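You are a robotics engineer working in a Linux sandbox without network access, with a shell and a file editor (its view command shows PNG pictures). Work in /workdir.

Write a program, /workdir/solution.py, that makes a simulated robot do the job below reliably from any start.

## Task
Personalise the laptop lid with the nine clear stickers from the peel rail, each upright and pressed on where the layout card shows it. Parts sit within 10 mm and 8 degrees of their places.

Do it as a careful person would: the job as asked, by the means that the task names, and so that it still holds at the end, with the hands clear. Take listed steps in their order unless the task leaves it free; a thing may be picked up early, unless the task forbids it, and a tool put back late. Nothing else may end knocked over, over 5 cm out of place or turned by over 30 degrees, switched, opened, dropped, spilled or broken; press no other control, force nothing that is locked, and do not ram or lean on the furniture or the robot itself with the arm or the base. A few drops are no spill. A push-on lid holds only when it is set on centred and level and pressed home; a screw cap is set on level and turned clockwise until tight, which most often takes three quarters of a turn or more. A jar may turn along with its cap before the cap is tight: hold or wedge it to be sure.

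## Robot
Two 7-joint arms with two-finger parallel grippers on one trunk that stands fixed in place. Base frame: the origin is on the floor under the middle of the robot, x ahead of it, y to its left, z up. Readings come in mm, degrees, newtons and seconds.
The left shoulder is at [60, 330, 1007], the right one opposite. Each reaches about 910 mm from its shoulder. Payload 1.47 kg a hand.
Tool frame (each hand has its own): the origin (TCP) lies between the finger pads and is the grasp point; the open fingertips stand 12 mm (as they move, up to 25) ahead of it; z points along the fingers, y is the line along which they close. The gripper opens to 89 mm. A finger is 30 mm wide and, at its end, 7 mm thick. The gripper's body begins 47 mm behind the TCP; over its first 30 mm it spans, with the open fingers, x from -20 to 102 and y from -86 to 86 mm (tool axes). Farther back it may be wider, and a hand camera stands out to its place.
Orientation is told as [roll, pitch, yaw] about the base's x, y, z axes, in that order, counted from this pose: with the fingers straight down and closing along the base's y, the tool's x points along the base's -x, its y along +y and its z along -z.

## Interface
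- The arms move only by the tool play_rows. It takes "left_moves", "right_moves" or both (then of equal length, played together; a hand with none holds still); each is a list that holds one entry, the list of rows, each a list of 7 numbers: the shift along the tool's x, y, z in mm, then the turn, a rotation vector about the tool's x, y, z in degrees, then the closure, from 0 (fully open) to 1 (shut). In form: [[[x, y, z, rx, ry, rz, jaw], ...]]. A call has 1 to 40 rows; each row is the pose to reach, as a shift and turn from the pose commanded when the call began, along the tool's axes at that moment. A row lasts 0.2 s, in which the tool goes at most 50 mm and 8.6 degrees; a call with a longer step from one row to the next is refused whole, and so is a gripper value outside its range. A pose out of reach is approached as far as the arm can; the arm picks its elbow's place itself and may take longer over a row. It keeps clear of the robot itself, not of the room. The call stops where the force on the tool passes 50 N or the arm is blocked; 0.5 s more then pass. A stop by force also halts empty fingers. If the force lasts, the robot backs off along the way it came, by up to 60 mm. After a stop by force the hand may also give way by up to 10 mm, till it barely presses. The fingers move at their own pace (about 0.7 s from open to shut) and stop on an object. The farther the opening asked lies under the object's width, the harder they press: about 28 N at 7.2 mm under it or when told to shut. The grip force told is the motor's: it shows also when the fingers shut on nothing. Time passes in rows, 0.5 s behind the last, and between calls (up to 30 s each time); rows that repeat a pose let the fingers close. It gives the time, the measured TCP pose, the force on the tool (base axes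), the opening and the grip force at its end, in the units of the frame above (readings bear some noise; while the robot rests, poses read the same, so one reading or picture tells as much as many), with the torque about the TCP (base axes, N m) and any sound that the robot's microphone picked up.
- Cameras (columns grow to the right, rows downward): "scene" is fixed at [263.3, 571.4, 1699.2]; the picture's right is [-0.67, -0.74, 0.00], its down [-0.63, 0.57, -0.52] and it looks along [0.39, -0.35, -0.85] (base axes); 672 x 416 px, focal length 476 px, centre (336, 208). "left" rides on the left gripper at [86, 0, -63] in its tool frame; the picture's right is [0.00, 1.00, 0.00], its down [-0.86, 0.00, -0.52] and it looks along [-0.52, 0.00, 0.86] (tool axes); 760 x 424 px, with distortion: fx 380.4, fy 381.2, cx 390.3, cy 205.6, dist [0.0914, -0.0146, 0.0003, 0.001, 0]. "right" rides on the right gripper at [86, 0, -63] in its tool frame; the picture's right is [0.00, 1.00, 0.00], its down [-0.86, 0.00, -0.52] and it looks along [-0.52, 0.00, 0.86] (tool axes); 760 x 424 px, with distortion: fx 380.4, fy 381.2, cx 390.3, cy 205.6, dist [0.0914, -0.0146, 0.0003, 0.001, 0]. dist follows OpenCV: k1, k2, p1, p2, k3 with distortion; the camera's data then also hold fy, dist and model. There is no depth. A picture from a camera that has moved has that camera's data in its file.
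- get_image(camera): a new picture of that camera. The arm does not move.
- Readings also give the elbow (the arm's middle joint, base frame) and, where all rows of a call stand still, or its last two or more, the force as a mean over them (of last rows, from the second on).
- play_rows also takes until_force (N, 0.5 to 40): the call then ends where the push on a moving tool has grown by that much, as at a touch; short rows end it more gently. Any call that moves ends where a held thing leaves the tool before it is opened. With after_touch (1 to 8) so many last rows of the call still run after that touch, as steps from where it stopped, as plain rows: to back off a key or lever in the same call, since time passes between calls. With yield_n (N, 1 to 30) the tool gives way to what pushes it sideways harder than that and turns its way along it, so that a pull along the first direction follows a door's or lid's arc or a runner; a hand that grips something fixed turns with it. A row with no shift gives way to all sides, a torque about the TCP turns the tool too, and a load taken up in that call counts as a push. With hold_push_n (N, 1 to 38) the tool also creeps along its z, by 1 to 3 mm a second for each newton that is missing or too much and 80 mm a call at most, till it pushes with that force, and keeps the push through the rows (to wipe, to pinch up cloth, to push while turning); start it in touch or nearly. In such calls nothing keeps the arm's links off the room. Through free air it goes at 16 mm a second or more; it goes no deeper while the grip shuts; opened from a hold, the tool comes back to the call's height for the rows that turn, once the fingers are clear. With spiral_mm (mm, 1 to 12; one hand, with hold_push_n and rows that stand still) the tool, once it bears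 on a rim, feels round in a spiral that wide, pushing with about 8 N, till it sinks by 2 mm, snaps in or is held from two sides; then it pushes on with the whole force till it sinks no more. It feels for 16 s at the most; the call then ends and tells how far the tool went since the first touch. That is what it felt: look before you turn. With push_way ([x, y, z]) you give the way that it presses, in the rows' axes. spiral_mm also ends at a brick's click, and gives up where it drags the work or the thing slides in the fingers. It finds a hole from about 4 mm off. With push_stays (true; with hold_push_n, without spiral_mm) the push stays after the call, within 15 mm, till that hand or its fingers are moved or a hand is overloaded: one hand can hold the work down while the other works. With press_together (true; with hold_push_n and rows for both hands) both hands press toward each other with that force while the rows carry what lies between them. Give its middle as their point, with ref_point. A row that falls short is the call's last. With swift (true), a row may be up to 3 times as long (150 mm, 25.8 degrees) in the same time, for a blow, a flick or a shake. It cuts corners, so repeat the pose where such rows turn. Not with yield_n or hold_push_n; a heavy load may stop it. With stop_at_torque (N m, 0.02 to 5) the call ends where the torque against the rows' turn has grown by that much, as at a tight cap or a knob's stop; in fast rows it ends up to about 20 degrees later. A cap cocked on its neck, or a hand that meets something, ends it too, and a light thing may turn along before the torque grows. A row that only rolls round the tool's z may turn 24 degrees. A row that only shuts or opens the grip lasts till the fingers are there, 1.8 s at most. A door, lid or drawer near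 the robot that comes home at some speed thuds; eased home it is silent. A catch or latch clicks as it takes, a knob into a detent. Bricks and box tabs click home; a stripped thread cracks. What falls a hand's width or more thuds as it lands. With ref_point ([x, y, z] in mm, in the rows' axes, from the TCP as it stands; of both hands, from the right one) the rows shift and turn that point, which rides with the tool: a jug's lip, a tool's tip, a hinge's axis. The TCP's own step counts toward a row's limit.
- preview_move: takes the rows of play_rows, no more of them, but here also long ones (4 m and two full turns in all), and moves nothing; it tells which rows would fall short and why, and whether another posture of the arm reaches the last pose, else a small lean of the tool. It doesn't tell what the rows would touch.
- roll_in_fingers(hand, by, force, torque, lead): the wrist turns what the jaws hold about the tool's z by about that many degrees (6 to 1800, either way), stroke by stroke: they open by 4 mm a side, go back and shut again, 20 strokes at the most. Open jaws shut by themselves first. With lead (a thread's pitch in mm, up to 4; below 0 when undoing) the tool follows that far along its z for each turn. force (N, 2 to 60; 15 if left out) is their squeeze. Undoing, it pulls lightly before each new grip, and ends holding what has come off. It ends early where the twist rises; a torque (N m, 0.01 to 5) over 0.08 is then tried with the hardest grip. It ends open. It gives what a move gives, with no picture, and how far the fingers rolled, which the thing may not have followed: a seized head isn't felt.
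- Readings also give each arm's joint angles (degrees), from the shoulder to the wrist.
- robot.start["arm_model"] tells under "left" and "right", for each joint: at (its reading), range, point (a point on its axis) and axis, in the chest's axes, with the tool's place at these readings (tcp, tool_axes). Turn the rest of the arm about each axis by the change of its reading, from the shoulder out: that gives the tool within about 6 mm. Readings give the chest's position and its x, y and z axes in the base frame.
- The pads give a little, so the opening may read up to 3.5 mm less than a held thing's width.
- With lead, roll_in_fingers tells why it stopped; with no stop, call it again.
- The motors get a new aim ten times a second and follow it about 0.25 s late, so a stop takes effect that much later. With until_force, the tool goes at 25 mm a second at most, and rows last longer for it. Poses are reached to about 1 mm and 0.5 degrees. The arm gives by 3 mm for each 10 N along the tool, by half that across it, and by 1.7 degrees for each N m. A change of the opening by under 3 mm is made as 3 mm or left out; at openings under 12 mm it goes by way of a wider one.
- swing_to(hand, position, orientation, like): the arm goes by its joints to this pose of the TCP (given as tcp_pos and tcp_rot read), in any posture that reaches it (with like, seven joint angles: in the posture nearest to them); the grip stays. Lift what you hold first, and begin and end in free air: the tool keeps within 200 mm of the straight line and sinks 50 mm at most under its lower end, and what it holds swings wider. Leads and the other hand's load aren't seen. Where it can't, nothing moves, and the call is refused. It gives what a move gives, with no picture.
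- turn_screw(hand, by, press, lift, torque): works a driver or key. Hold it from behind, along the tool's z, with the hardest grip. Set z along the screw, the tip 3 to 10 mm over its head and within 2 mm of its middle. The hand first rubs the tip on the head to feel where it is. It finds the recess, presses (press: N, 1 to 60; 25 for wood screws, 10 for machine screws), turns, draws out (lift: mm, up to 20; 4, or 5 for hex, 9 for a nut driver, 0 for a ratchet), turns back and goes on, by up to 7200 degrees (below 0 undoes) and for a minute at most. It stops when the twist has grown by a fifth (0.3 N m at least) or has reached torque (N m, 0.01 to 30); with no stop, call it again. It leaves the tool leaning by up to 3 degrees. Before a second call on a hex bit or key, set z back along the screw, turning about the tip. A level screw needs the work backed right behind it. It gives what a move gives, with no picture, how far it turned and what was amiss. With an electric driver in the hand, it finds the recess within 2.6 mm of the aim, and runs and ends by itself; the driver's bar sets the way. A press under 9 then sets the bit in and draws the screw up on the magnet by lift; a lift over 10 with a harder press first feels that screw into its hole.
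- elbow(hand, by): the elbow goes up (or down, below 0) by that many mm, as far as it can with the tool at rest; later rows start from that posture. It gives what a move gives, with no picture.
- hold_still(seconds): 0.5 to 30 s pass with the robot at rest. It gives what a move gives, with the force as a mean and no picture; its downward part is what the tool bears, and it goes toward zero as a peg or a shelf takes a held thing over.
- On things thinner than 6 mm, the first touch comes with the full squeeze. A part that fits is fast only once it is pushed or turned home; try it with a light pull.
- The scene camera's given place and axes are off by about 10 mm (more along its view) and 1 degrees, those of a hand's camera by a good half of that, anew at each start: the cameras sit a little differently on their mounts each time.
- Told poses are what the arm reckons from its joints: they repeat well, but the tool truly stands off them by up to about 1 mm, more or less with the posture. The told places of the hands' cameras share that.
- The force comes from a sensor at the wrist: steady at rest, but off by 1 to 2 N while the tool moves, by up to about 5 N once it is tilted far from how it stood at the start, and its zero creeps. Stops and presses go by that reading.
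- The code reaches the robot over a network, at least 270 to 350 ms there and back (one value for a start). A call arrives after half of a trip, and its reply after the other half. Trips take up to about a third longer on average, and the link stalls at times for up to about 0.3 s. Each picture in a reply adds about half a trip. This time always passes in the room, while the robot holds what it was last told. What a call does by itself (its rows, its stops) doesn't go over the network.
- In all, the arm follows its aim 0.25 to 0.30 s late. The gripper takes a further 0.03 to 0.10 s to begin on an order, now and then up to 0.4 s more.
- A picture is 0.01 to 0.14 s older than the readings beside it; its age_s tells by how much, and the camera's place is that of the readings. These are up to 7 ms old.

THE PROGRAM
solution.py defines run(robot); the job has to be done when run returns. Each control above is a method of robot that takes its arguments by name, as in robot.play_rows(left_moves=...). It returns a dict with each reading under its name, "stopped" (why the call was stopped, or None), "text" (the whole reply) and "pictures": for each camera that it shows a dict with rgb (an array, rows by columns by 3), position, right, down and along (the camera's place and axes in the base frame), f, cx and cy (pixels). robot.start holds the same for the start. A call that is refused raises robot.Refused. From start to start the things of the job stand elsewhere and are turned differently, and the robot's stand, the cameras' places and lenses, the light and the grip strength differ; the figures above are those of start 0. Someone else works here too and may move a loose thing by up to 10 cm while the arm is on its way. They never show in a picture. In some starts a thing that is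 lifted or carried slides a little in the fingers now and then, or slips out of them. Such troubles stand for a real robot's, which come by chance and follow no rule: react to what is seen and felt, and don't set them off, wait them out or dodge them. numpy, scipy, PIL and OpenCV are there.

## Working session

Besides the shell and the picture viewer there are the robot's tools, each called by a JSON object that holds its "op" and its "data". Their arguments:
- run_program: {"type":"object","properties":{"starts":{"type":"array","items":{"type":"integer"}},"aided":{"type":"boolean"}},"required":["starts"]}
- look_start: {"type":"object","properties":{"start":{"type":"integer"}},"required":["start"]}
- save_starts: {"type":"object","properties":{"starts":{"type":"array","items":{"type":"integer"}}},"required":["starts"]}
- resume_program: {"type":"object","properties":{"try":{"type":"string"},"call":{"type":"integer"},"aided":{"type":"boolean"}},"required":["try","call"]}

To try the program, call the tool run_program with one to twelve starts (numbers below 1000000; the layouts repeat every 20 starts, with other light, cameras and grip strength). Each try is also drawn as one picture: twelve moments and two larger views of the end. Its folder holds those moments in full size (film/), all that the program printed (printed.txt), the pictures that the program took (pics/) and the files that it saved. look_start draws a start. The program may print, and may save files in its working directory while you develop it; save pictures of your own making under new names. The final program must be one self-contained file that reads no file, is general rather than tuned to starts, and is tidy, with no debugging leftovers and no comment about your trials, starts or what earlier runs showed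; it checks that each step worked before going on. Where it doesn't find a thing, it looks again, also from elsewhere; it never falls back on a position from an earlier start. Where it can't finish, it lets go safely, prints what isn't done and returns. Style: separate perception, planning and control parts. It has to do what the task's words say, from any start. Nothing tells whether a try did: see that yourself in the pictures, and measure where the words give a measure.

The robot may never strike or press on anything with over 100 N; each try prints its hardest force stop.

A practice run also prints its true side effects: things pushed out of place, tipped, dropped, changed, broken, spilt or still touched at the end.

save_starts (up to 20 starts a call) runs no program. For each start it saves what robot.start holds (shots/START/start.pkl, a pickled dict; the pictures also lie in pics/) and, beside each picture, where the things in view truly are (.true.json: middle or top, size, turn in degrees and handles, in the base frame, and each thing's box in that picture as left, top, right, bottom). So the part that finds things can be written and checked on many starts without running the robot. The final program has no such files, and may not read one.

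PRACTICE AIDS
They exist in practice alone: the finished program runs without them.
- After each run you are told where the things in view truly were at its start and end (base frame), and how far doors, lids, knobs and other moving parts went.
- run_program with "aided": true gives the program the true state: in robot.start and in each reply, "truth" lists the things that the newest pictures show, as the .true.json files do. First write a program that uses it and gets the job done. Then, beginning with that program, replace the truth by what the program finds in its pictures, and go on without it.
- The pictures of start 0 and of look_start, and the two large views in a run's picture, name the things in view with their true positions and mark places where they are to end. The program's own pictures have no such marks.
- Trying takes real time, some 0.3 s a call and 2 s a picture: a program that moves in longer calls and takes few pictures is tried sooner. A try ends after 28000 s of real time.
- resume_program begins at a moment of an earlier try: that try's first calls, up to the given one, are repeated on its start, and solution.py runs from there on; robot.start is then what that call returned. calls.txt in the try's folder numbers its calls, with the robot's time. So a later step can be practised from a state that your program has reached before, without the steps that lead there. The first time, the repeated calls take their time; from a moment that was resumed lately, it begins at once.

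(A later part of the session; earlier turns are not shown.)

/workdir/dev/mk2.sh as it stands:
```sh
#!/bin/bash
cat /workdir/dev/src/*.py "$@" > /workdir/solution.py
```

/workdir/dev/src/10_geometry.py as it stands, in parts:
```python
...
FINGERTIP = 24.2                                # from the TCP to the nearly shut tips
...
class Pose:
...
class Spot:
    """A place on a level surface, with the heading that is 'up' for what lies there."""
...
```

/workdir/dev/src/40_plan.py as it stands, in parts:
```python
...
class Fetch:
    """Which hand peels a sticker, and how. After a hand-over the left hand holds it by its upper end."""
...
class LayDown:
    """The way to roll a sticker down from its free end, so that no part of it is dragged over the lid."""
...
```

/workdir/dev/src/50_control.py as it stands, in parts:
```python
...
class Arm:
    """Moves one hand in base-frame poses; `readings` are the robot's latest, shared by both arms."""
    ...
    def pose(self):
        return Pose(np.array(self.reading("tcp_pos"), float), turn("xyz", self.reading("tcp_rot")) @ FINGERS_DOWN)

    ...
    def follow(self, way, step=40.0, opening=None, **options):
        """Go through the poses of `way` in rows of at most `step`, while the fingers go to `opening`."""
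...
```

{"op": "resume_program", "data": {"try": "029_start118", "call": 201, "aided": true}}

```text
start 118: the program ran to its end; ended at 467 s after 9 calls; force stops 0; side effects: cut r is still touched; picture: runs/034_start118/film.png
truly, at the start (base frame, mm): laptop middle [695.0, 285.0, 753.0], turned 90.0 degrees; clear letter n sticker middle [611.0, -10.0, 810.0], turned -99.0 degrees; clear sun sticker middle [604.0, -59.0, 810.0], turned -99.0 degrees; clear letter d sticker middle [596.0, -109.0, 810.0], turned -99.0 degrees; clear letter r sticker middle [588.0, -158.0, 810.0], turned -99.0 degrees; clear fir sticker middle [581.0, -208.0, 810.0], turned -99.0 degrees; clear letter e sticker middle [573.0, -257.0, 810.0], turned -99.0 degrees; clear letter o sticker middle [565.0, -307.0, 810.0], turned -99.0 degrees; clear mountain sticker middle [558.0, -356.0, 810.0], turned -99.0 degrees; clear letter i sticker middle [550.0, -405.0, 810.0], turned -99.0 degrees; laptop lid middle [696.0, 285.0, 772.0], turned to -0.0 degrees (shut 0.0, open 100.0); sticker peel rail middle [618.0, -213.0, 775.0], turned -99.0 degrees; motorbike sticker middle [716.0, 307.0, 778.0], turned -81.0 degrees
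truly, at the end (base frame, mm): laptop middle [695.0, 285.0, 753.0], turned 90.0 degrees; clear letter n sticker middle [611.0, -10.0, 810.0], turned -99.0 degrees; clear sun sticker middle [603.0, -59.0, 810.0], turned -99.0 degrees; clear letter d sticker middle [596.0, -109.0, 810.0], turned -99.0 degrees; clear letter r sticker middle [654.0, 412.0, 811.0], turned -90.0 degrees; clear letter o sticker middle [618.0, 203.0, 778.0], turned -90.0 degrees; motorbike sticker middle [715.0, 307.0, 778.0], turned -81.0 degrees; laptop lid middle [696.0, 285.0, 772.0], turned to -0.0 degrees (shut 0.0, open 100.0); layout card middle [914.0, 394.0, 829.0], turned -93.0 degrees; backing paper scrap middle [911.0, 207.0, 740.0], its own corners [[863.0, 199.0, 740.0], [883.0, 177.0, 740.0], [916.0, 171.0, 740.0], [927.0, 249.0, 740.0]], 100% lying open; printer tray extension middle [944.0, 144.0, 766.0], slid to 0.0 (shut 0.0, open 82.0); printer paper flap middle [940.0, 126.0, 763.0], turned to 90.0 degrees (shut 0.0, open 90.0)
truly, parts that move: laptop lid turns from 0 (shut) to 100 (open) degrees: -0 at the start, -0 to -0 on the way, -0 at the end; printer tray extension slides from 0 (shut) to 82 (open) mm: 0 at the start, 0 to 0 on the way, 0 at the end; printer paper flap turns from 0 (shut) to 90 (open) degrees: 90 at the start, 90 to 90 on the way, 90 at the end
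```

```bash
cd /workdir/runs; grep -h '^##' 034_*/printed.txt | cut -c1-260
```

```text
## start 449.4 [('laptop', [695.0, 285.0, 753.0], 90.0), ('layout card', [914.0, 394.0, 829.0], -93.0), ('clear letter r sticker', [654.0, 412.0, 811.0], -90.0)] [657.4 410.6 847.3] [-0.2, 0.3, 0.2]
## wait 453.7 [('laptop', [695.0, 285.0, 753.0], 90.0), ('layout card', [914.0, 394.0, 829.0], -93.0), ('clear letter r sticker', [654.0, 412.0, 811.0], -90.0)] [657.4 410.6 847.6] [0.0, 0.3, 0.3]
## wait 458.0 [('laptop', [695.0, 285.0, 753.0], 90.0), ('layout card', [914.0, 394.0, 829.0], -93.0), ('clear letter r sticker', [654.0, 412.0, 811.0], -90.0)] [657.4 410.6 847.5] [-0.2, 0.0, 0.2]
## wait 462.2 [('laptop', [695.0, 285.0, 753.0], 90.0), ('layout card', [914.0, 394.0, 829.0], -93.0), ('clear letter r sticker', [654.0, 412.0, 811.0], -90.0)] [657.4 410.6 847.6] [-0.2, 0.3, 0.2]
## wait 466.4 [('laptop', [695.0, 285.0, 753.0], 90.0), ('layout card', [914.0, 394.0, 829.0], -93.0), ('clear letter r sticker', [654.0, 412.0, 811.0], -90.0)] [657.4 410.6 847.6] [-0.4, 0.4, 0.3]
```

```bash
cd /workdir/dev; cat > e19.py <<'EOF'

np.set_printoptions(precision=1,suppress=True,linewidth=200)
def run(robot):
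    rd=dict(robot.start); L=Arm(robot,'left',rd); L.opening=0; T={}
    def st(tag):
        T.update({t['name']:t for t in rd['truth']}); t=T['clear letter r sticker']
        print('##',tag,rd['clock'],T['laptop']['centre'],T['laptop']['yaw'],t['centre'],t['tilt'],t['foot_top_z'],L.pose.position+FINGERTIP*L.pose.axes[:,2],rd['left_wrist_force'],(rd['stopped'] or '')[:60])
    place=Spot(np.array([616,412,777.7]),0); way=LayDown(place,Fetch('left',30,90),95,place); d=L.pose.position-way.roll[1].position; print('##',d)
    for p in way.roll[2:]:
        L.follow([Pose(p.position+d,L.pose.axes)],until_force=12); st('row')
    print('\n'*3000)
EOF
./mk2.sh e19.py
```

```text
(no output)
```

{"op": "resume_program", "data": {"try": "029_start118", "call": 201, "aided": true}}

```text
start 118: the program ran to its end; ended at 462 s after 11 calls; force stops 0; side effects: cut r is still touched; picture: runs/035_start118/film.png
truly, at the start (base frame, mm): laptop middle [695.0, 285.0, 753.0], turned 90.0 degrees; clear letter n sticker middle [611.0, -10.0, 810.0], turned -99.0 degrees; clear sun sticker middle [604.0, -59.0, 810.0], turned -99.0 degrees; clear letter d sticker middle [596.0, -109.0, 810.0], turned -99.0 degrees; clear letter r sticker middle [588.0, -158.0, 810.0], turned -99.0 degrees; clear fir sticker middle [581.0, -208.0, 810.0], turned -99.0 degrees; clear letter e sticker middle [573.0, -257.0, 810.0], turned -99.0 degrees; clear letter o sticker middle [565.0, -307.0, 810.0], turned -99.0 degrees; clear mountain sticker middle [558.0, -356.0, 810.0], turned -99.0 degrees; clear letter i sticker middle [550.0, -405.0, 810.0], turned -99.0 degrees; laptop lid middle [696.0, 285.0, 772.0], turned to -0.0 degrees (shut 0.0, open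 100.0); sticker peel rail middle [618.0, -213.0, 775.0], turned -99.0 degrees; motorbike sticker middle [716.0, 307.0, 778.0], turned -81.0 degrees
truly, at the end (base frame, mm): laptop middle [695.0, 285.0, 753.0], turned 90.0 degrees; clear letter n sticker middle [611.0, -10.0, 810.0], turned -99.0 degrees; clear sun sticker middle [603.0, -59.0, 810.0], turned -99.0 degrees; clear letter d sticker middle [596.0, -109.0, 810.0], turned -99.0 degrees; clear letter r sticker middle [625.0, 412.0, 787.0], turned -90.0 degrees; clear fir sticker middle [727.0, 420.0, 778.0], turned -90.0 degrees; clear mountain sticker middle [702.0, 172.0, 778.0], turned -90.0 degrees; clear letter i sticker middle [617.0, 369.0, 778.0], turned -90.0 degrees; motorbike sticker middle [715.0, 307.0, 778.0], turned -81.0 degrees; laptop lid middle [696.0, 285.0, 772.0], turned to -0.0 degrees (shut 0.0, open 100.0); layout card middle [914.0, 394.0, 829.0], turned -93.0 degrees; backing paper scrap middle [911.0, 207.0, 740.0], its own corners [[863.0, 199.0, 740.0], [883.0, 177.0, 740.0], [916.0, 171.0, 740.0], [927.0, 249.0, 740.0]], 100% lying open; printer tray extension middle [944.0, 144.0, 766.0], slid to 0.0 (shut 0.0, open 82.0); printer paper flap middle [940.0, 126.0, 763.0], turned to 90.0 degrees (shut 0.0, open 90.0)
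truly, parts that move: laptop lid turns from 0 (shut) to 100 (open) degrees: -0 at the start, -0 to -0 on the way, -0 at the end; printer tray extension slides from 0 (shut) to 82 (open) mm: 0 at the start, 0 to 0 on the way, 0 at the end; printer paper flap turns from 0 (shut) to 90 (open) degrees: 90 at the start, 90 to 90 on the way, 90 at the end
```

```bash
cd /workdir/runs; grep -h '^##' 035_*/printed.txt | cut -c1-260; grep -h 'STOP' 0[23]*/printed.txt | grep -o 'row [0-9]* (left hand): the force.*\]' | sed -E 's/ \(the readings.*one / /' | cut -c1-120 | sort | uniq -c
```

```text
## [ 1.4 -1.4  0.1]
## row 450.6 [695.0, 285.0, 753.0] 90.0 [648.0, 412.0, 807.0] 95 [781.0, 833.0] [649.1 410.7 819.7] [0.1, 0.2, -0.5] 
## row 451.7 [695.0, 285.0, 753.0] 90.0 [643.0, 412.0, 803.0] 77 [777.0, 828.0] [642.3 410.5 815.3] [-0.1, 0.5, 0.3] 
## row 452.9 [695.0, 285.0, 753.0] 90.0 [640.0, 412.0, 802.0] 57 [777.0, 826.0] [635.9 410.7 813.3] [0.1, 0.4, 0.2] 
## row 453.9 [695.0, 285.0, 753.0] 90.0 [637.0, 412.0, 800.0] 41 [777.0, 824.0] [630.5 410.8 810.3] [-0.1, 0.4, 0.4] 
## row 455.0 [695.0, 285.0, 753.0] 90.0 [635.0, 412.0, 799.0] 34 [777.0, 822.0] [625.5 410.4 808.4] [-0.2, 0.6, 0.2] 
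## row 456.1 [695.0, 285.0, 753.0] 90.0 [633.0, 412.0, 797.0] 55 [777.0, 817.0] [620.3 410.8 803.8] [-0.2, 0.1, 0.4] 
## row 457.1 [695.0, 285.0, 753.0] 90.0 [631.0, 412.0, 796.0] 49 [777.0, 814.0] [617.1 410.7 800.8] [0.1, 0.5, 0.3] 
## row 458.2 [695.0, 285.0, 753.0] 90.0 [628.0, 412.0, 793.0] 41 [777.0, 809.0] [613.3 410.4 795.4] [-0.1, 0.4, 0.4] 
## row 459.3 [695.0, 285.0, 753.0] 90.0 [626.0, 412.0, 791.0] 29 [777.0, 804.0] [609.8 410.3 790.4] [0.0, 0.5, 0.2] 
## row 460.4 [695.0, 285.0, 753.0] 90.0 [625.0, 412.0, 789.0] 17 [777.0, 800.0] [608.1 410.9 786.9] [0.0, 0.4, 0.3] 
## row 461.5 [695.0, 285.0, 753.0] 90.0 [625.0, 412.0, 787.0] 6 [777.0, 797.0] [608.  410.8 783.4] [-0.5, 1.2, 0.9] 
      1 row 11 (left hand): the force on the tool changed by as much as was asked; the commanded pose now lies on the row's line
      1 row 11 (left hand): the force on the tool passed its limit at 50 N ['until_force'] clock: 453.2 left_tcp_pos: [610.3, 41
      1 row 3 (left hand): the force on the tool passed its limit at 50 N ['hold_push_n', 'push_way'] clock: 458.1 left_tcp_pos:
```

```bash
cd /workdir/dev; python3 - <<'EOF'
s=open('e19.py').read()
s=s.replace("""    for p in way.roll[2:]:
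        L.follow([Pose(p.position+d,L.pose.axes)],until_force=12); st('row')
""","""    print('##',repr(rd['text'][:60]),repr(rd['text'][-300:]))
    if L.pose.position[2]>830: L.follow([Pose(p.position+d,L.pose.axes) for p in way.roll[2:]],until_force=12)
    st('after'); print('##',[(t['name'],t['centre'],t['yaw']) for t in T.values() if 'card' in t['name']],rd['left_wrist_torque'],rd['left_width'])
    rd.update(robot.get_image(camera='scene')); st('pic'); print('##',[(t['name'],t['centre'],t['yaw']) for t in T.values() if 'card' in t['name']])
""")
open('e19.py','w').write(s)
EOF
./mk2.sh e19.py
```

```text
(no output)
```

{"op": "resume_program", "data": {"try": "029_start118", "call": 201, "aided": true}}

```text
start 118: the program ran to its end; ended at 454 s after 2 calls; force stops 0; side effects: cut r is still touched; picture: runs/036_start118/film.png
truly, at the start (base frame, mm): laptop middle [695.0, 285.0, 753.0], turned 90.0 degrees; clear letter n sticker middle [611.0, -10.0, 810.0], turned -99.0 degrees; clear sun sticker middle [604.0, -59.0, 810.0], turned -99.0 degrees; clear letter d sticker middle [596.0, -109.0, 810.0], turned -99.0 degrees; clear letter r sticker middle [588.0, -158.0, 810.0], turned -99.0 degrees; clear fir sticker middle [581.0, -208.0, 810.0], turned -99.0 degrees; clear letter e sticker middle [573.0, -257.0, 810.0], turned -99.0 degrees; clear letter o sticker middle [565.0, -307.0, 810.0], turned -99.0 degrees; clear mountain sticker middle [558.0, -356.0, 810.0], turned -99.0 degrees; clear letter i sticker middle [550.0, -405.0, 810.0], turned -99.0 degrees; laptop lid middle [696.0, 285.0, 772.0], turned to -0.0 degrees (shut 0.0, open 100.0); sticker peel rail middle [618.0, -213.0, 775.0], turned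 -99.0 degrees; motorbike sticker middle [716.0, 307.0, 778.0], turned -81.0 degrees
truly, at the end (base frame, mm): laptop middle [695.0, 285.0, 753.0], turned 90.0 degrees; clear letter n sticker middle [611.0, -10.0, 810.0], turned -99.0 degrees; clear sun sticker middle [603.0, -59.0, 810.0], turned -99.0 degrees; clear letter d sticker middle [596.0, -109.0, 810.0], turned -99.0 degrees; clear letter r sticker middle [625.0, 412.0, 787.0], turned -90.0 degrees; clear fir sticker middle [727.0, 420.0, 778.0], turned -90.0 degrees; clear mountain sticker middle [702.0, 172.0, 778.0], turned -90.0 degrees; clear letter i sticker middle [617.0, 369.0, 778.0], turned -90.0 degrees; motorbike sticker middle [715.0, 307.0, 778.0], turned -81.0 degrees; laptop lid middle [696.0, 285.0, 772.0], turned to -0.0 degrees (shut 0.0, open 100.0); layout card middle [914.0, 394.0, 829.0], turned -93.0 degrees; backing paper scrap middle [911.0, 207.0, 740.0], its own corners [[863.0, 199.0, 740.0], [883.0, 177.0, 740.0], [916.0, 171.0, 740.0], [927.0, 249.0, 740.0]], 100% lying open; printer tray extension middle [944.0, 144.0, 766.0], slid to 0.0 (shut 0.0, open 82.0); printer paper flap middle [940.0, 126.0, 763.0], turned to 90.0 degrees (shut 0.0, open 90.0)
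truly, parts that move: laptop lid turns from 0 (shut) to 100 (open) degrees: -0 at the start, -0 to -0 on the way, -0 at the end; printer tray extension slides from 0 (shut) to 82 (open) mm: 0 at the start, 0 to 0 on the way, 0 at the end; printer paper flap turns from 0 (shut) to 90 (open) degrees: 90 at the start, 90 to 90 on the way, 90 at the end
```

{"op": "resume_program", "data": {"try": "029_start118", "call": 202, "aided": true}}

```text
start 118: the program ran to its end; ended at 454 s after 1 calls; force stops 1, the hardest at 50 N; side effects: cut r is still touched; picture: runs/037_start118/film.png
truly, at the start (base frame, mm): laptop middle [695.0, 285.0, 753.0], turned 90.0 degrees; clear letter n sticker middle [611.0, -10.0, 810.0], turned -99.0 degrees; clear sun sticker middle [604.0, -59.0, 810.0], turned -99.0 degrees; clear letter d sticker middle [596.0, -109.0, 810.0], turned -99.0 degrees; clear letter r sticker middle [588.0, -158.0, 810.0], turned -99.0 degrees; clear fir sticker middle [581.0, -208.0, 810.0], turned -99.0 degrees; clear letter e sticker middle [573.0, -257.0, 810.0], turned -99.0 degrees; clear letter o sticker middle [565.0, -307.0, 810.0], turned -99.0 degrees; clear mountain sticker middle [558.0, -356.0, 810.0], turned -99.0 degrees; clear letter i sticker middle [550.0, -405.0, 810.0], turned -99.0 degrees; laptop lid middle [696.0, 285.0, 772.0], turned to -0.0 degrees (shut 0.0, open 100.0); sticker peel rail middle [618.0, -213.0, 775.0], turned -99.0 degrees; motorbike sticker middle [716.0, 307.0, 778.0], turned -81.0 degrees
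truly, at the end (base frame, mm): laptop middle [756.0, 310.0, 753.0], turned 115.0 degrees; clear letter n sticker middle [611.0, -10.0, 810.0], turned -99.0 degrees; clear sun sticker middle [603.0, -59.0, 810.0], turned -99.0 degrees; clear letter d sticker middle [596.0, -109.0, 810.0], turned -99.0 degrees; clear letter r sticker middle [625.0, 400.0, 786.0], turned -90.0 degrees; clear fir sticker middle [729.0, 447.0, 778.0], turned -65.0 degrees; clear letter o sticker middle [720.0, 203.0, 778.0], turned -65.0 degrees; clear mountain sticker middle [809.0, 211.0, 778.0], turned -66.0 degrees; clear letter i sticker middle [650.0, 354.0, 778.0], turned -66.0 degrees; motorbike sticker middle [766.0, 339.0, 778.0], turned -56.0 degrees; laptop lid middle [757.0, 310.0, 772.0], turned to -0.0 degrees (shut 0.0, open 100.0); layout card middle [974.0, 429.0, 829.0], turned -69.0 degrees; printer tray extension middle [944.0, 144.0, 766.0], slid to 0.0 (shut 0.0, open 82.0); printer paper flap middle [940.0, 126.0, 763.0], turned to 90.0 degrees (shut 0.0, open 90.0)
truly, parts that move: laptop lid turns from 0 (shut) to 100 (open) degrees: -0 at the start, -0 to -0 on the way, -0 at the end; printer tray extension slides from 0 (shut) to 82 (open) mm: 0 at the start, 0 to 0 on the way, 0 at the end; printer paper flap turns from 0 (shut) to 90 (open) degrees: 90 at the start, 90 to 90 on the way, 90 at the end
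```

```bash
cd /workdir/runs; grep -h '^##' 036_*/printed.txt 037_*/printed.txt | cut -c1-460
```

```text
## [ 1.4 -1.4  0.1]
## 'clock: 449.4\nleft_tcp_pos: [657.4, 410.6, 847.3]\nleft_tcp_ro' "t_width: 38.1\nright_gripper_force: 0.1\nright_joint angles: [-70.3, 6.9, -6.5, 91.9, 0.8, 81.1, -86.9]\nright_elbow: [84.1, -413.9, 1292.0]\nleft joints allow a turn about the tool's z of: [90.0, -300.0]\nchest position: [0.0, -0.0, 1006.9]\nchest axes: [[1.0, 0.0, 0.0], [0.0, 1.0, 0.0], [0.0, 0.0, 1.0]]"
## after 452.9 [695.0, 285.0, 753.0] 90.0 [625.0, 412.0, 787.0] 5 [777.0, 796.0] [608.3 410.8 782.9] [0.1, 0.2, 0.2] 
## [('layout card', [914.0, 394.0, 829.0], -93.0)] [-0.01, 0.0, -0.01] 0.3
## pic 452.9 [695.0, 285.0, 753.0] 90.0 [625.0, 412.0, 787.0] 5 [777.0, 797.0] [608.3 410.8 782.9] [0.1, 0.2, 0.2] 
## [('layout card', [914.0, 394.0, 829.0], -93.0)]
## [-45.7   0.3 -36.4]
## 'clock: 453.2\nleft_tcp_pos: [610.3, 412.3, 810.8]\nleft_tcp_ro' 'on: [-0.1, -0.2, 1006.9]\nchest axes: [[1.0, 0.0, 0.0001], [0.0, 1.0, 0.0002], [-0.0001, -0.0002, 1.0]]\nstops so far: 1, the hardest at 50 N\nstopped in row 11 (left hand): the force on the tool passed its limit at 50 N (the readings are from after the stop); the commanded pose is now the measured one'
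## after 453.2 [756.0, 310.0, 753.0] 115.0 [625.0, 401.0, 786.0] 1 [777.0, 795.0] [608.3 412.9 786.7] [0.6, 0.6, 1.9] stopped in row 11 (left hand): the force on the tool passed 
## [('layout card', [974.0, 429.0, 829.0], -69.0)] [-0.08, 0.02, 0.02] 0.3
## pic 453.2 [756.0, 310.0, 753.0] 115.0 [625.0, 400.0, 786.0] 1 [777.0, 795.0] [608.3 412.9 786.7] [0.6, 0.6, 1.9] 
## [('layout card', [974.0, 429.0, 829.0], -69.0)]
```

```bash
cd /workdir/dev; ls; ls src; wc -l src/*; cat mk2.sh; cat ed.py; cat sum.sh; cat src/60_task.py
```

```text
d1.py
e1.py
e10.py
e11.py
e12.py
e13.py
e14.py
e15.py
e16.py
e17.py
e18.py
e19.py
e2.py
e3.py
e4.py
e5.py
e6.py
e7.py
e8.py
e9.py
ed.py
ev.py
exp.py
kin.py
layouts.py
lib.py
mk.sh
mk2.sh
mont.py
reach.py
rp.py
show.py
spy.py
src
sum.sh
t1.py
t10.py
t11.py
t12.py
t13.py
t14.py
t15.py
t16.py
t17.py
t2.py
t3.py
t4.py
t5.py
t6.py
t7.py
t8.py
t9.py
t9b.py
tol.py
vis.py
10_geometry.py
20_picture.py
25_features.py
30_card.py
35_rail.py
40_plan.py
50_control.py
60_task.py
  173 src/10_geometry.py
  100 src/20_picture.py
   71 src/25_features.py
  221 src/30_card.py
   72 src/35_rail.py
  145 src/40_plan.py
  117 src/50_control.py
  336 src/60_task.py
 1235 total
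#!/bin/bash
cat /workdir/dev/src/*.py "$@" > /workdir/solution.py
def edit(p,*pairs):
    p='/workdir/dev/src/'+p; s=open(p).read()
    for a,b in pairs:
        assert s.count(a)==1,(p,a,s.count(a))
        s=s.replace(a,b)
    open(p,'w').write(s)
def between(p,a,b=None):
    s=open('/workdir/dev/src/'+p).read(); i=s.index(a); return s[i:s.index(b,i)] if b else s[i:]
#!/bin/bash
# compact summary of runs
for r in "$@"; do echo "== $r"; grep -E 'STOP|TROUBLE|CRASH|Setback|one:|Cannot|##   lid [a-z]|Error|  File' $r/printed.txt | grep -v ' None$' | cut -c1-170
grep '##   see' $r/printed.txt | python3 -c "
import sys,re,collections
d=collections.defaultdict(list)
for l in sys.stdin:
    m=re.match(r'##   see (\w+) (.*?) (-?[\d.]+) \[(.*)\]',l); v=[float(x) for x in m[4].split()]
    d[m[1]].append(f'{m[2][-3:].strip()[-3:] if not m[2].startswith(\"letter\") else m[2][-1]}:{float(m[3]):.2f}({v[0]:.0f},{v[1]:.0f},{v[2]:.0f})')
for k in ('lay',): print(k,*d[k])
"
grep '## END' $r/printed.txt | sed -E 's/## END \[(letter )?//; s/: off//; s/tilt 0 z \[77[678].0, 77[89].0\]\]//' | tr -s ' ' | tr '\n' ' '; echo; done


ATTEMPTS = 5
CLEAR_HEIGHT = WORK_HEIGHT + 130
PINCH_OPENING = 38.0
RELEASE_OPENING = 16.0
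LIGHT_FORCE = 3.0
TOUCH_FORCE = 5.0
TACK_FORCE = 12.0
WIPE_FORCE = 8.0
RUB_FORCE = 15.0
LAYING_TOLERANCE = (5.0, 5.0)


class Job:
    def __init__(self, robot):
        readings = dict(robot.start)
        self.left, self.right = Arm(robot, "left", readings), Arm(robot, "right", readings)
        self.arms = {"left": self.left, "right": self.right}
        self.lid = None
        self.motifs = []
        self.on_rail = {}           # motif: its spot, as last seen
        self.laid = set()
        self.ruled_out = set()      # ways to fetch that an arm did not manage
        self.last_peel = None       # arm and way

    # Looking

    def look(self, choices):
        self.left.travel([self.left.first_reachable(choices)])
        return self.left.photograph()

    def study_lid_and_card(self):
        """Find the card and the lid, calibrate the camera over the lid, and read the layout."""
        trouble = Trouble("no layout card was found")
        for attempt, (point, distance, heading) in enumerate(2 * CARD_SEARCH):
            try:
                self.left.rise_to(CLEAR_HEIGHT)
                self.left.set_opening(FULL_OPENING)
                overview = self.look(views_of(np.r_[point, WORK_HEIGHT], distance, heading, 85, 15))
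                card = find_card(overview)
                if card is not None:
                    return self.read_card(overview, card, 270 + 15 * attempt)
            except Trouble as error:
                trouble = error
        raise trouble

    def read_card(self, overview, rough_card, distance):
        sides = [self.look(views_of(rough_card, distance + 20, heading, 68, 10)) for heading in (-22, 22)]
        card = fit_card(sides, rough_card)
        middle = overview.hits([overview.project(rough_card)], card.centre, card.normal)[0]
        front = self.look(views_of(middle, distance, heading_of(-card.normal), 60, 0))

        rough_print = find_print(front, card, overview)
        if rough_print is None:
            wider = self.look(views_of(np.r_[middle[:2] - [250, 0], WORK_HEIGHT], 560, 0, 90, 15))
            rough_print = find_print(front, card, wider)
        if rough_print is None:
            raise Trouble("the lid that the card shows was not found")
        views = [self.look(views_of(rough_print, reach, 0, dip, spin, aside))
                 for reach, dip, spin, aside in CALIBRATION_VIEWS]
        on_lid = self.feel_lid(np.r_[rough_print[:2], calibrate(self.left.mount, views, rough_print)])
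        calibrate(self.left.mount, views, on_lid, height_known=True)
        self.lid = Lid(views[3], on_lid, front, fit_card(sides + [front], middle))
        self.motifs = read_layout(front, self.lid)

    def feel_lid(self, point):
        """The point at the height where the fingertips meet the lid."""
        arm, touch = self.left, fingertips_at(point, hand_axes(0, 90, 90))
        arm.set_opening(0)
        arm.travel([touch.shifted(100 * UP), touch])
        arm.move([touch.shifted(40 * UP), touch.shifted(10 * UP)], step=20)
        arm.press(TOUCH_FORCE, [arm.pose] * 12)
        error = arm.pose.position[2] - touch.position[2]
        arm.rise_to(CLEAR_HEIGHT)
        if abs(error) > 8:
            raise Trouble("the lid is not at the height where it was seen")
        return point + error * UP

    def survey_rail(self, motifs):
        """Find those stickers on the rail; looks from elsewhere while some stay unseen."""
        self.on_rail = {}
        self.left.set_opening(FULL_OPENING)
        for point, distance, heading in RAIL_SEARCH:
            try:
                overview = self.look(views_of(np.r_[point, WORK_HEIGHT], distance, heading, 85, 20))
                rough = list(find_row(overview, motifs, self.lid).values())
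                if rough:
                    lefts = [rough[0].offset_of(spot)[1] for spot in rough]
                    views = [self.look(choices) for choices in rail_views(rough[0], max(lefts), min(lefts))]
                    self.on_rail = max(measure_row(views, motifs, rough[0]), self.on_rail, key=len)
            except Trouble:
                continue
            if len(self.on_rail) == len(motifs):
                return

    def track_lid(self, picture, reach=120):
        """Take over the lid's place from a picture; tells whether the picture showed it."""
        spot = self.lid.locate(picture, reach)
        if spot is not None and not spot.is_near(self.lid.spot, 1.5, 0.7):
            self.lid.spot = spot
        return spot is not None

    def search_lid(self):
        if not any(self.track_lid(self.look(choices), 220) for choices in lid_views(self.lid.spot.position)):
            raise Trouble("the lid was not found again")

    def unconfirmed(self, motifs):
        """Those stickers that no look, from here or from other sides, shows lying at their places."""
        missing = list(motifs)

        def tick_off(picture):
            self.track_lid(picture)
            missing[:] = [motif for motif in missing if not lies_in_place(picture, motif, self.lid.place_of(motif))]

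        tick_off(self.left.photograph())
        for motif in motifs:
            for choices in lid_views(self.lid.place_of(motif).position):
                if motif in missing:
                    tick_off(self.look(choices))
        return missing

    # Fetching

    def fetch(self, motif, leeway):
        """Get a sticker from the rail into the left hand."""
        sticker = self.on_rail[motif]
        fetch = plan_fetch({side: arm.kinematics for side, arm in self.arms.items()}, sticker,
                           self.lid.place_of(motif), self.lid.spot, self.ruled_out)
        try:
            self.peel(self.arms[fetch.side], motif, Peel(sticker, fetch.dip, fetch.spin), leeway)
        except OutOfReach:
            self.ruled_out.add(fetch)
            raise
        del self.on_rail[motif]
        if fetch.side == "right":
            self.hand_over(self.right, self.left)
            self.right.travel([RIGHT_ARM_REST])
        return fetch

    def peel(self, arm, motif, way, leeway):
        """Pinch the sticker and lift it off the rail, if a last look shows it within `leeway` of its spot."""
        sticker = way.sticker
        if arm is self.right:
            self.left.set_opening(FULL_OPENING)
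            self.left.travel([self.left.first_reachable(views_of(sticker.position, 340, sticker.heading - 75, 60, 10))])
        arm.set_opening(PINCH_OPENING)
        arm.travel(way.key_poses)
        arm.move([way.ready])
        score, seen = match_motif(self.left.photograph(), motif, sticker, 14)
        if score < GOOD_MATCH - 0.02 * leeway or not seen.is_near(sticker, leeway, 1):
            raise Trouble("it no longer lies where it was seen")
        arm.move(way.approach)
        arm.set_opening(0)
        self.last_peel = arm, way
        arm.move(way.lift)
        if not arm.holds_film():
            raise Trouble("the fingers missed it")

    def hand_over(self, giver, taker):
        (giver_back, give), (taker_back, take) = meeting_poses(giver.side), meeting_poses(taker.side)
        taker.set_opening(PINCH_OPENING)
        taker.travel([taker_back, take])
        giver.travel([giver_back, give])
        giver.move([give])
        for opening in (PINCH_OPENING, 60, FULL_OPENING):
            if not giver.holds_film():
                raise Trouble(f"it slipped out of the {giver.side} hand")
            taker.set_opening(opening)
            taker.move([take, take])
            taker.set_opening(0)
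            if taker.holds_film():
                giver.set_opening(PINCH_OPENING)
                return giver.move([giver_back], step=15)
            taker.set_opening(opening)
            taker.move([taker_back])
        raise Trouble(f"the {taker.side} hand missed it")

    def put_back(self):
        """Return the sticker in hand to where it was peeled off."""
        arm, way = self.last_peel
        if not arm.holds_film():
            self.hand_over(self.left, arm)
        arm.travel(way.key_poses[::-1])
        arm.move(way.lift[::-1] + way.approach[-1:], step=20)
        arm.set_opening(PINCH_OPENING)
        arm.move(way.approach[::-1] + [way.ready, way.entry], step=15)

    # Placing

    def plan_laying(self, motif, fetch, correction):
        place = self.lid.place_of(motif).moved(*correction)
        way = plan_lay_down(self.left.kinematics, place, fetch, self.lid.spot, LAY_DIPS + MAKESHIFT_LAY_DIPS)
        if way is None:
            raise Trouble("its place is out of reach")
        return way

    def hover_over(self, motif, fetch, correction=(0, 0, 0)):
        """Bring the hand over a sticker's place, with looks at the lid; gives the way down and the last picture."""
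        arm = self.left
        for _ in range(ATTEMPTS):
            lid, way = self.lid.spot, self.plan_laying(motif, fetch, correction)
            arm.travel(way.key_poses)
            if not self.track_lid(arm.photograph()):
                self.search_lid()
            elif self.lid.spot.is_near(lid, 10, 4):
                arm.move([way.hover])
                picture = arm.photograph()
                self.track_lid(picture)
                if self.lid.spot is lid:
                    return way, picture
                arm.rise_to(way.outlook.position[2])
        raise Trouble("the lid does not keep still")

    def touch_down(self, way):
        """Roll the sticker down and press its fold on the lid; tells whether the hand got there."""
        arm = self.left
        if not arm.holds_film():
            raise Trouble("it slipped out of the fingers")
        arm.move(way.roll[:2])
        arm.follow(way.roll[2:], until_force=TACK_FORCE)
        if arm.pose.is_near(way.down, 12, 3):
            arm.press(TACK_FORCE if way.pins else LIGHT_FORCE)
        return arm.pose.is_near(way.down, 9, 3)

    def lay(self, motif, fetch):
        """Lay the sticker on its place; while the fingers still hold it, a look tells whether to lay it anew."""
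        arm, correction = self.left, np.zeros(3)
        for attempts_left in (3, 2, 1, 0):
            way, before = self.hover_over(motif, fetch, correction)
            if self.touch_down(way):
                place, after = self.lid.place_of(motif), arm.photograph()
                if not attempts_left:
                    return way
                if lid_kept_still(before, after, place):
                    score, seen = match_motif(after, motif, place, 15, range(-16, 17, 2), fetch.free_rows)
                    if score < GOOD_MATCH or seen.is_near(place, *LAYING_TOLERANCE):
                        return way
                    correction -= place.offset_of(seen)
            arm.move([pose for pose in way.roll[::-1] if pose.position[2] > arm.pose.position[2]] + [way.hover])
        raise Trouble("it did not come down on the lid")

    def release(self, way):
        """Open under pressure and wipe the tab down; a slanted hand lets the tab slide off its lower finger."""
        arm = self.left
        if way.pins:
            arm.press(TACK_FORCE, [arm.pose.shifted(-2 * way.ahead)] * 5, opening=RELEASE_OPENING)
            arm.stroke(WIPE_FORCE, [way.down.shifted(-26 * way.ahead)], step=3)
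        else:
            arm.press(LIGHT_FORCE, [arm.pose] * 5, opening=RELEASE_OPENING)
            arm.follow([arm.pose.shifted(3 * UP - back * way.ahead) for back in (3, 30)], step=3)
        arm.follow([arm.pose.shifted(24 * UP - 5 * way.ahead)], step=8)
        arm.set_opening(0)
        if arm.holds_film():
            raise Trouble("it stuck to the fingers")

    def rub_down(self, way):
        """Rub the sticker flat; tells whether the fingertips met the lid for that."""
        arm, (middle, *strokes) = self.left, way.strokes
        arm.move([middle.shifted(18 * UP), middle.shifted(4 * UP)], step=15)
        arm.press(RUB_FORCE)
        on_lid = arm.pose.position[2] > middle.position[2] - 5
        if on_lid:
            arm.stroke(RUB_FORCE, strokes, step=5)
        arm.rise_to(middle.position[2] + 25)
        arm.move([way.hover], step=30)
        return on_lid

    def apply(self, motif, leeway):
        fetch = self.fetch(motif, leeway)
        way = self.lay(motif, fetch)
        self.release(way)
        self.laid.add(motif)
        lid = self.lid.spot
        if not self.rub_down(way) or self.unconfirmed([motif]) or not self.lid.spot.is_near(lid, 4, 2):
            self.rub_down(self.hover_over(motif, fetch)[0])
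        self.left.rise_to(CLEAR_HEIGHT + 30)

    # The whole job

    def recover(self):
        """Get both hands clear and empty."""
        for arm in self.arms.values():
            arm.rise_to(CLEAR_HEIGHT)
        if any(arm.holds_film() for arm in self.arms.values()):
            self.put_back()
        if not self.right.pose.is_near(RIGHT_ARM_REST, 30, 30):
            self.right.travel([RIGHT_ARM_REST])

    def stretch_for(self, motif):
        return np.linalg.norm(self.lid.place_of(motif).position - self.left.kinematics.shoulder)

    def apply_all(self):
        """Put the stickers on, from the far side of the lid to the near one."""
        setbacks = Counter()
        while waiting := [motif for motif in self.motifs if motif not in self.laid and setbacks[motif] < ATTEMPTS]:
            if not self.on_rail.keys() & waiting:
                self.survey_rail([motif for motif in self.motifs if motif not in self.laid])
            if not self.on_rail.keys() & waiting:
                raise Trouble(f"{len(waiting)} of the stickers were not found on the rail")
            motif = max(self.on_rail.keys() & waiting, key=self.stretch_for)
            try:
                self.apply(motif, leeway=4 + 2 * setbacks[motif])
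                self.ruled_out.clear()
            except Trouble as trouble:
                print(f"Setback with {motif}: {trouble}.")
                setbacks[motif] += 1
                if motif not in self.on_rail or not isinstance(trouble, OutOfReach):
                    self.on_rail = {}
                self.recover()

    def do(self):
        try:
            self.right.travel([RIGHT_ARM_REST])
            self.study_lid_and_card()
            self.apply_all()
        except Trouble as trouble:
            print(f"Cannot go on: {trouble}.")
        for arm in self.arms.values():
            arm.rise_to(CLEAR_HEIGHT)
        if not self.laid:
            raise Trouble("no sticker was put on")
        self.search_lid()
        laid = [motif for motif in self.motifs if motif in self.laid]
        faults = ([f"{motif} was not put on" for motif in self.motifs if motif not in laid]
                  + [f"{motif} is not seen at its place" for motif in self.unconfirmed(laid)])
        if faults:
            raise Trouble("; ".join(faults))


def run(robot):
    try:
        Job(robot).do()
        print(f"Done: all {STICKER_COUNT} stickers are pressed on where the card shows them.")
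    except Trouble as trouble:
        print(f"Not done: {trouble}.")
```

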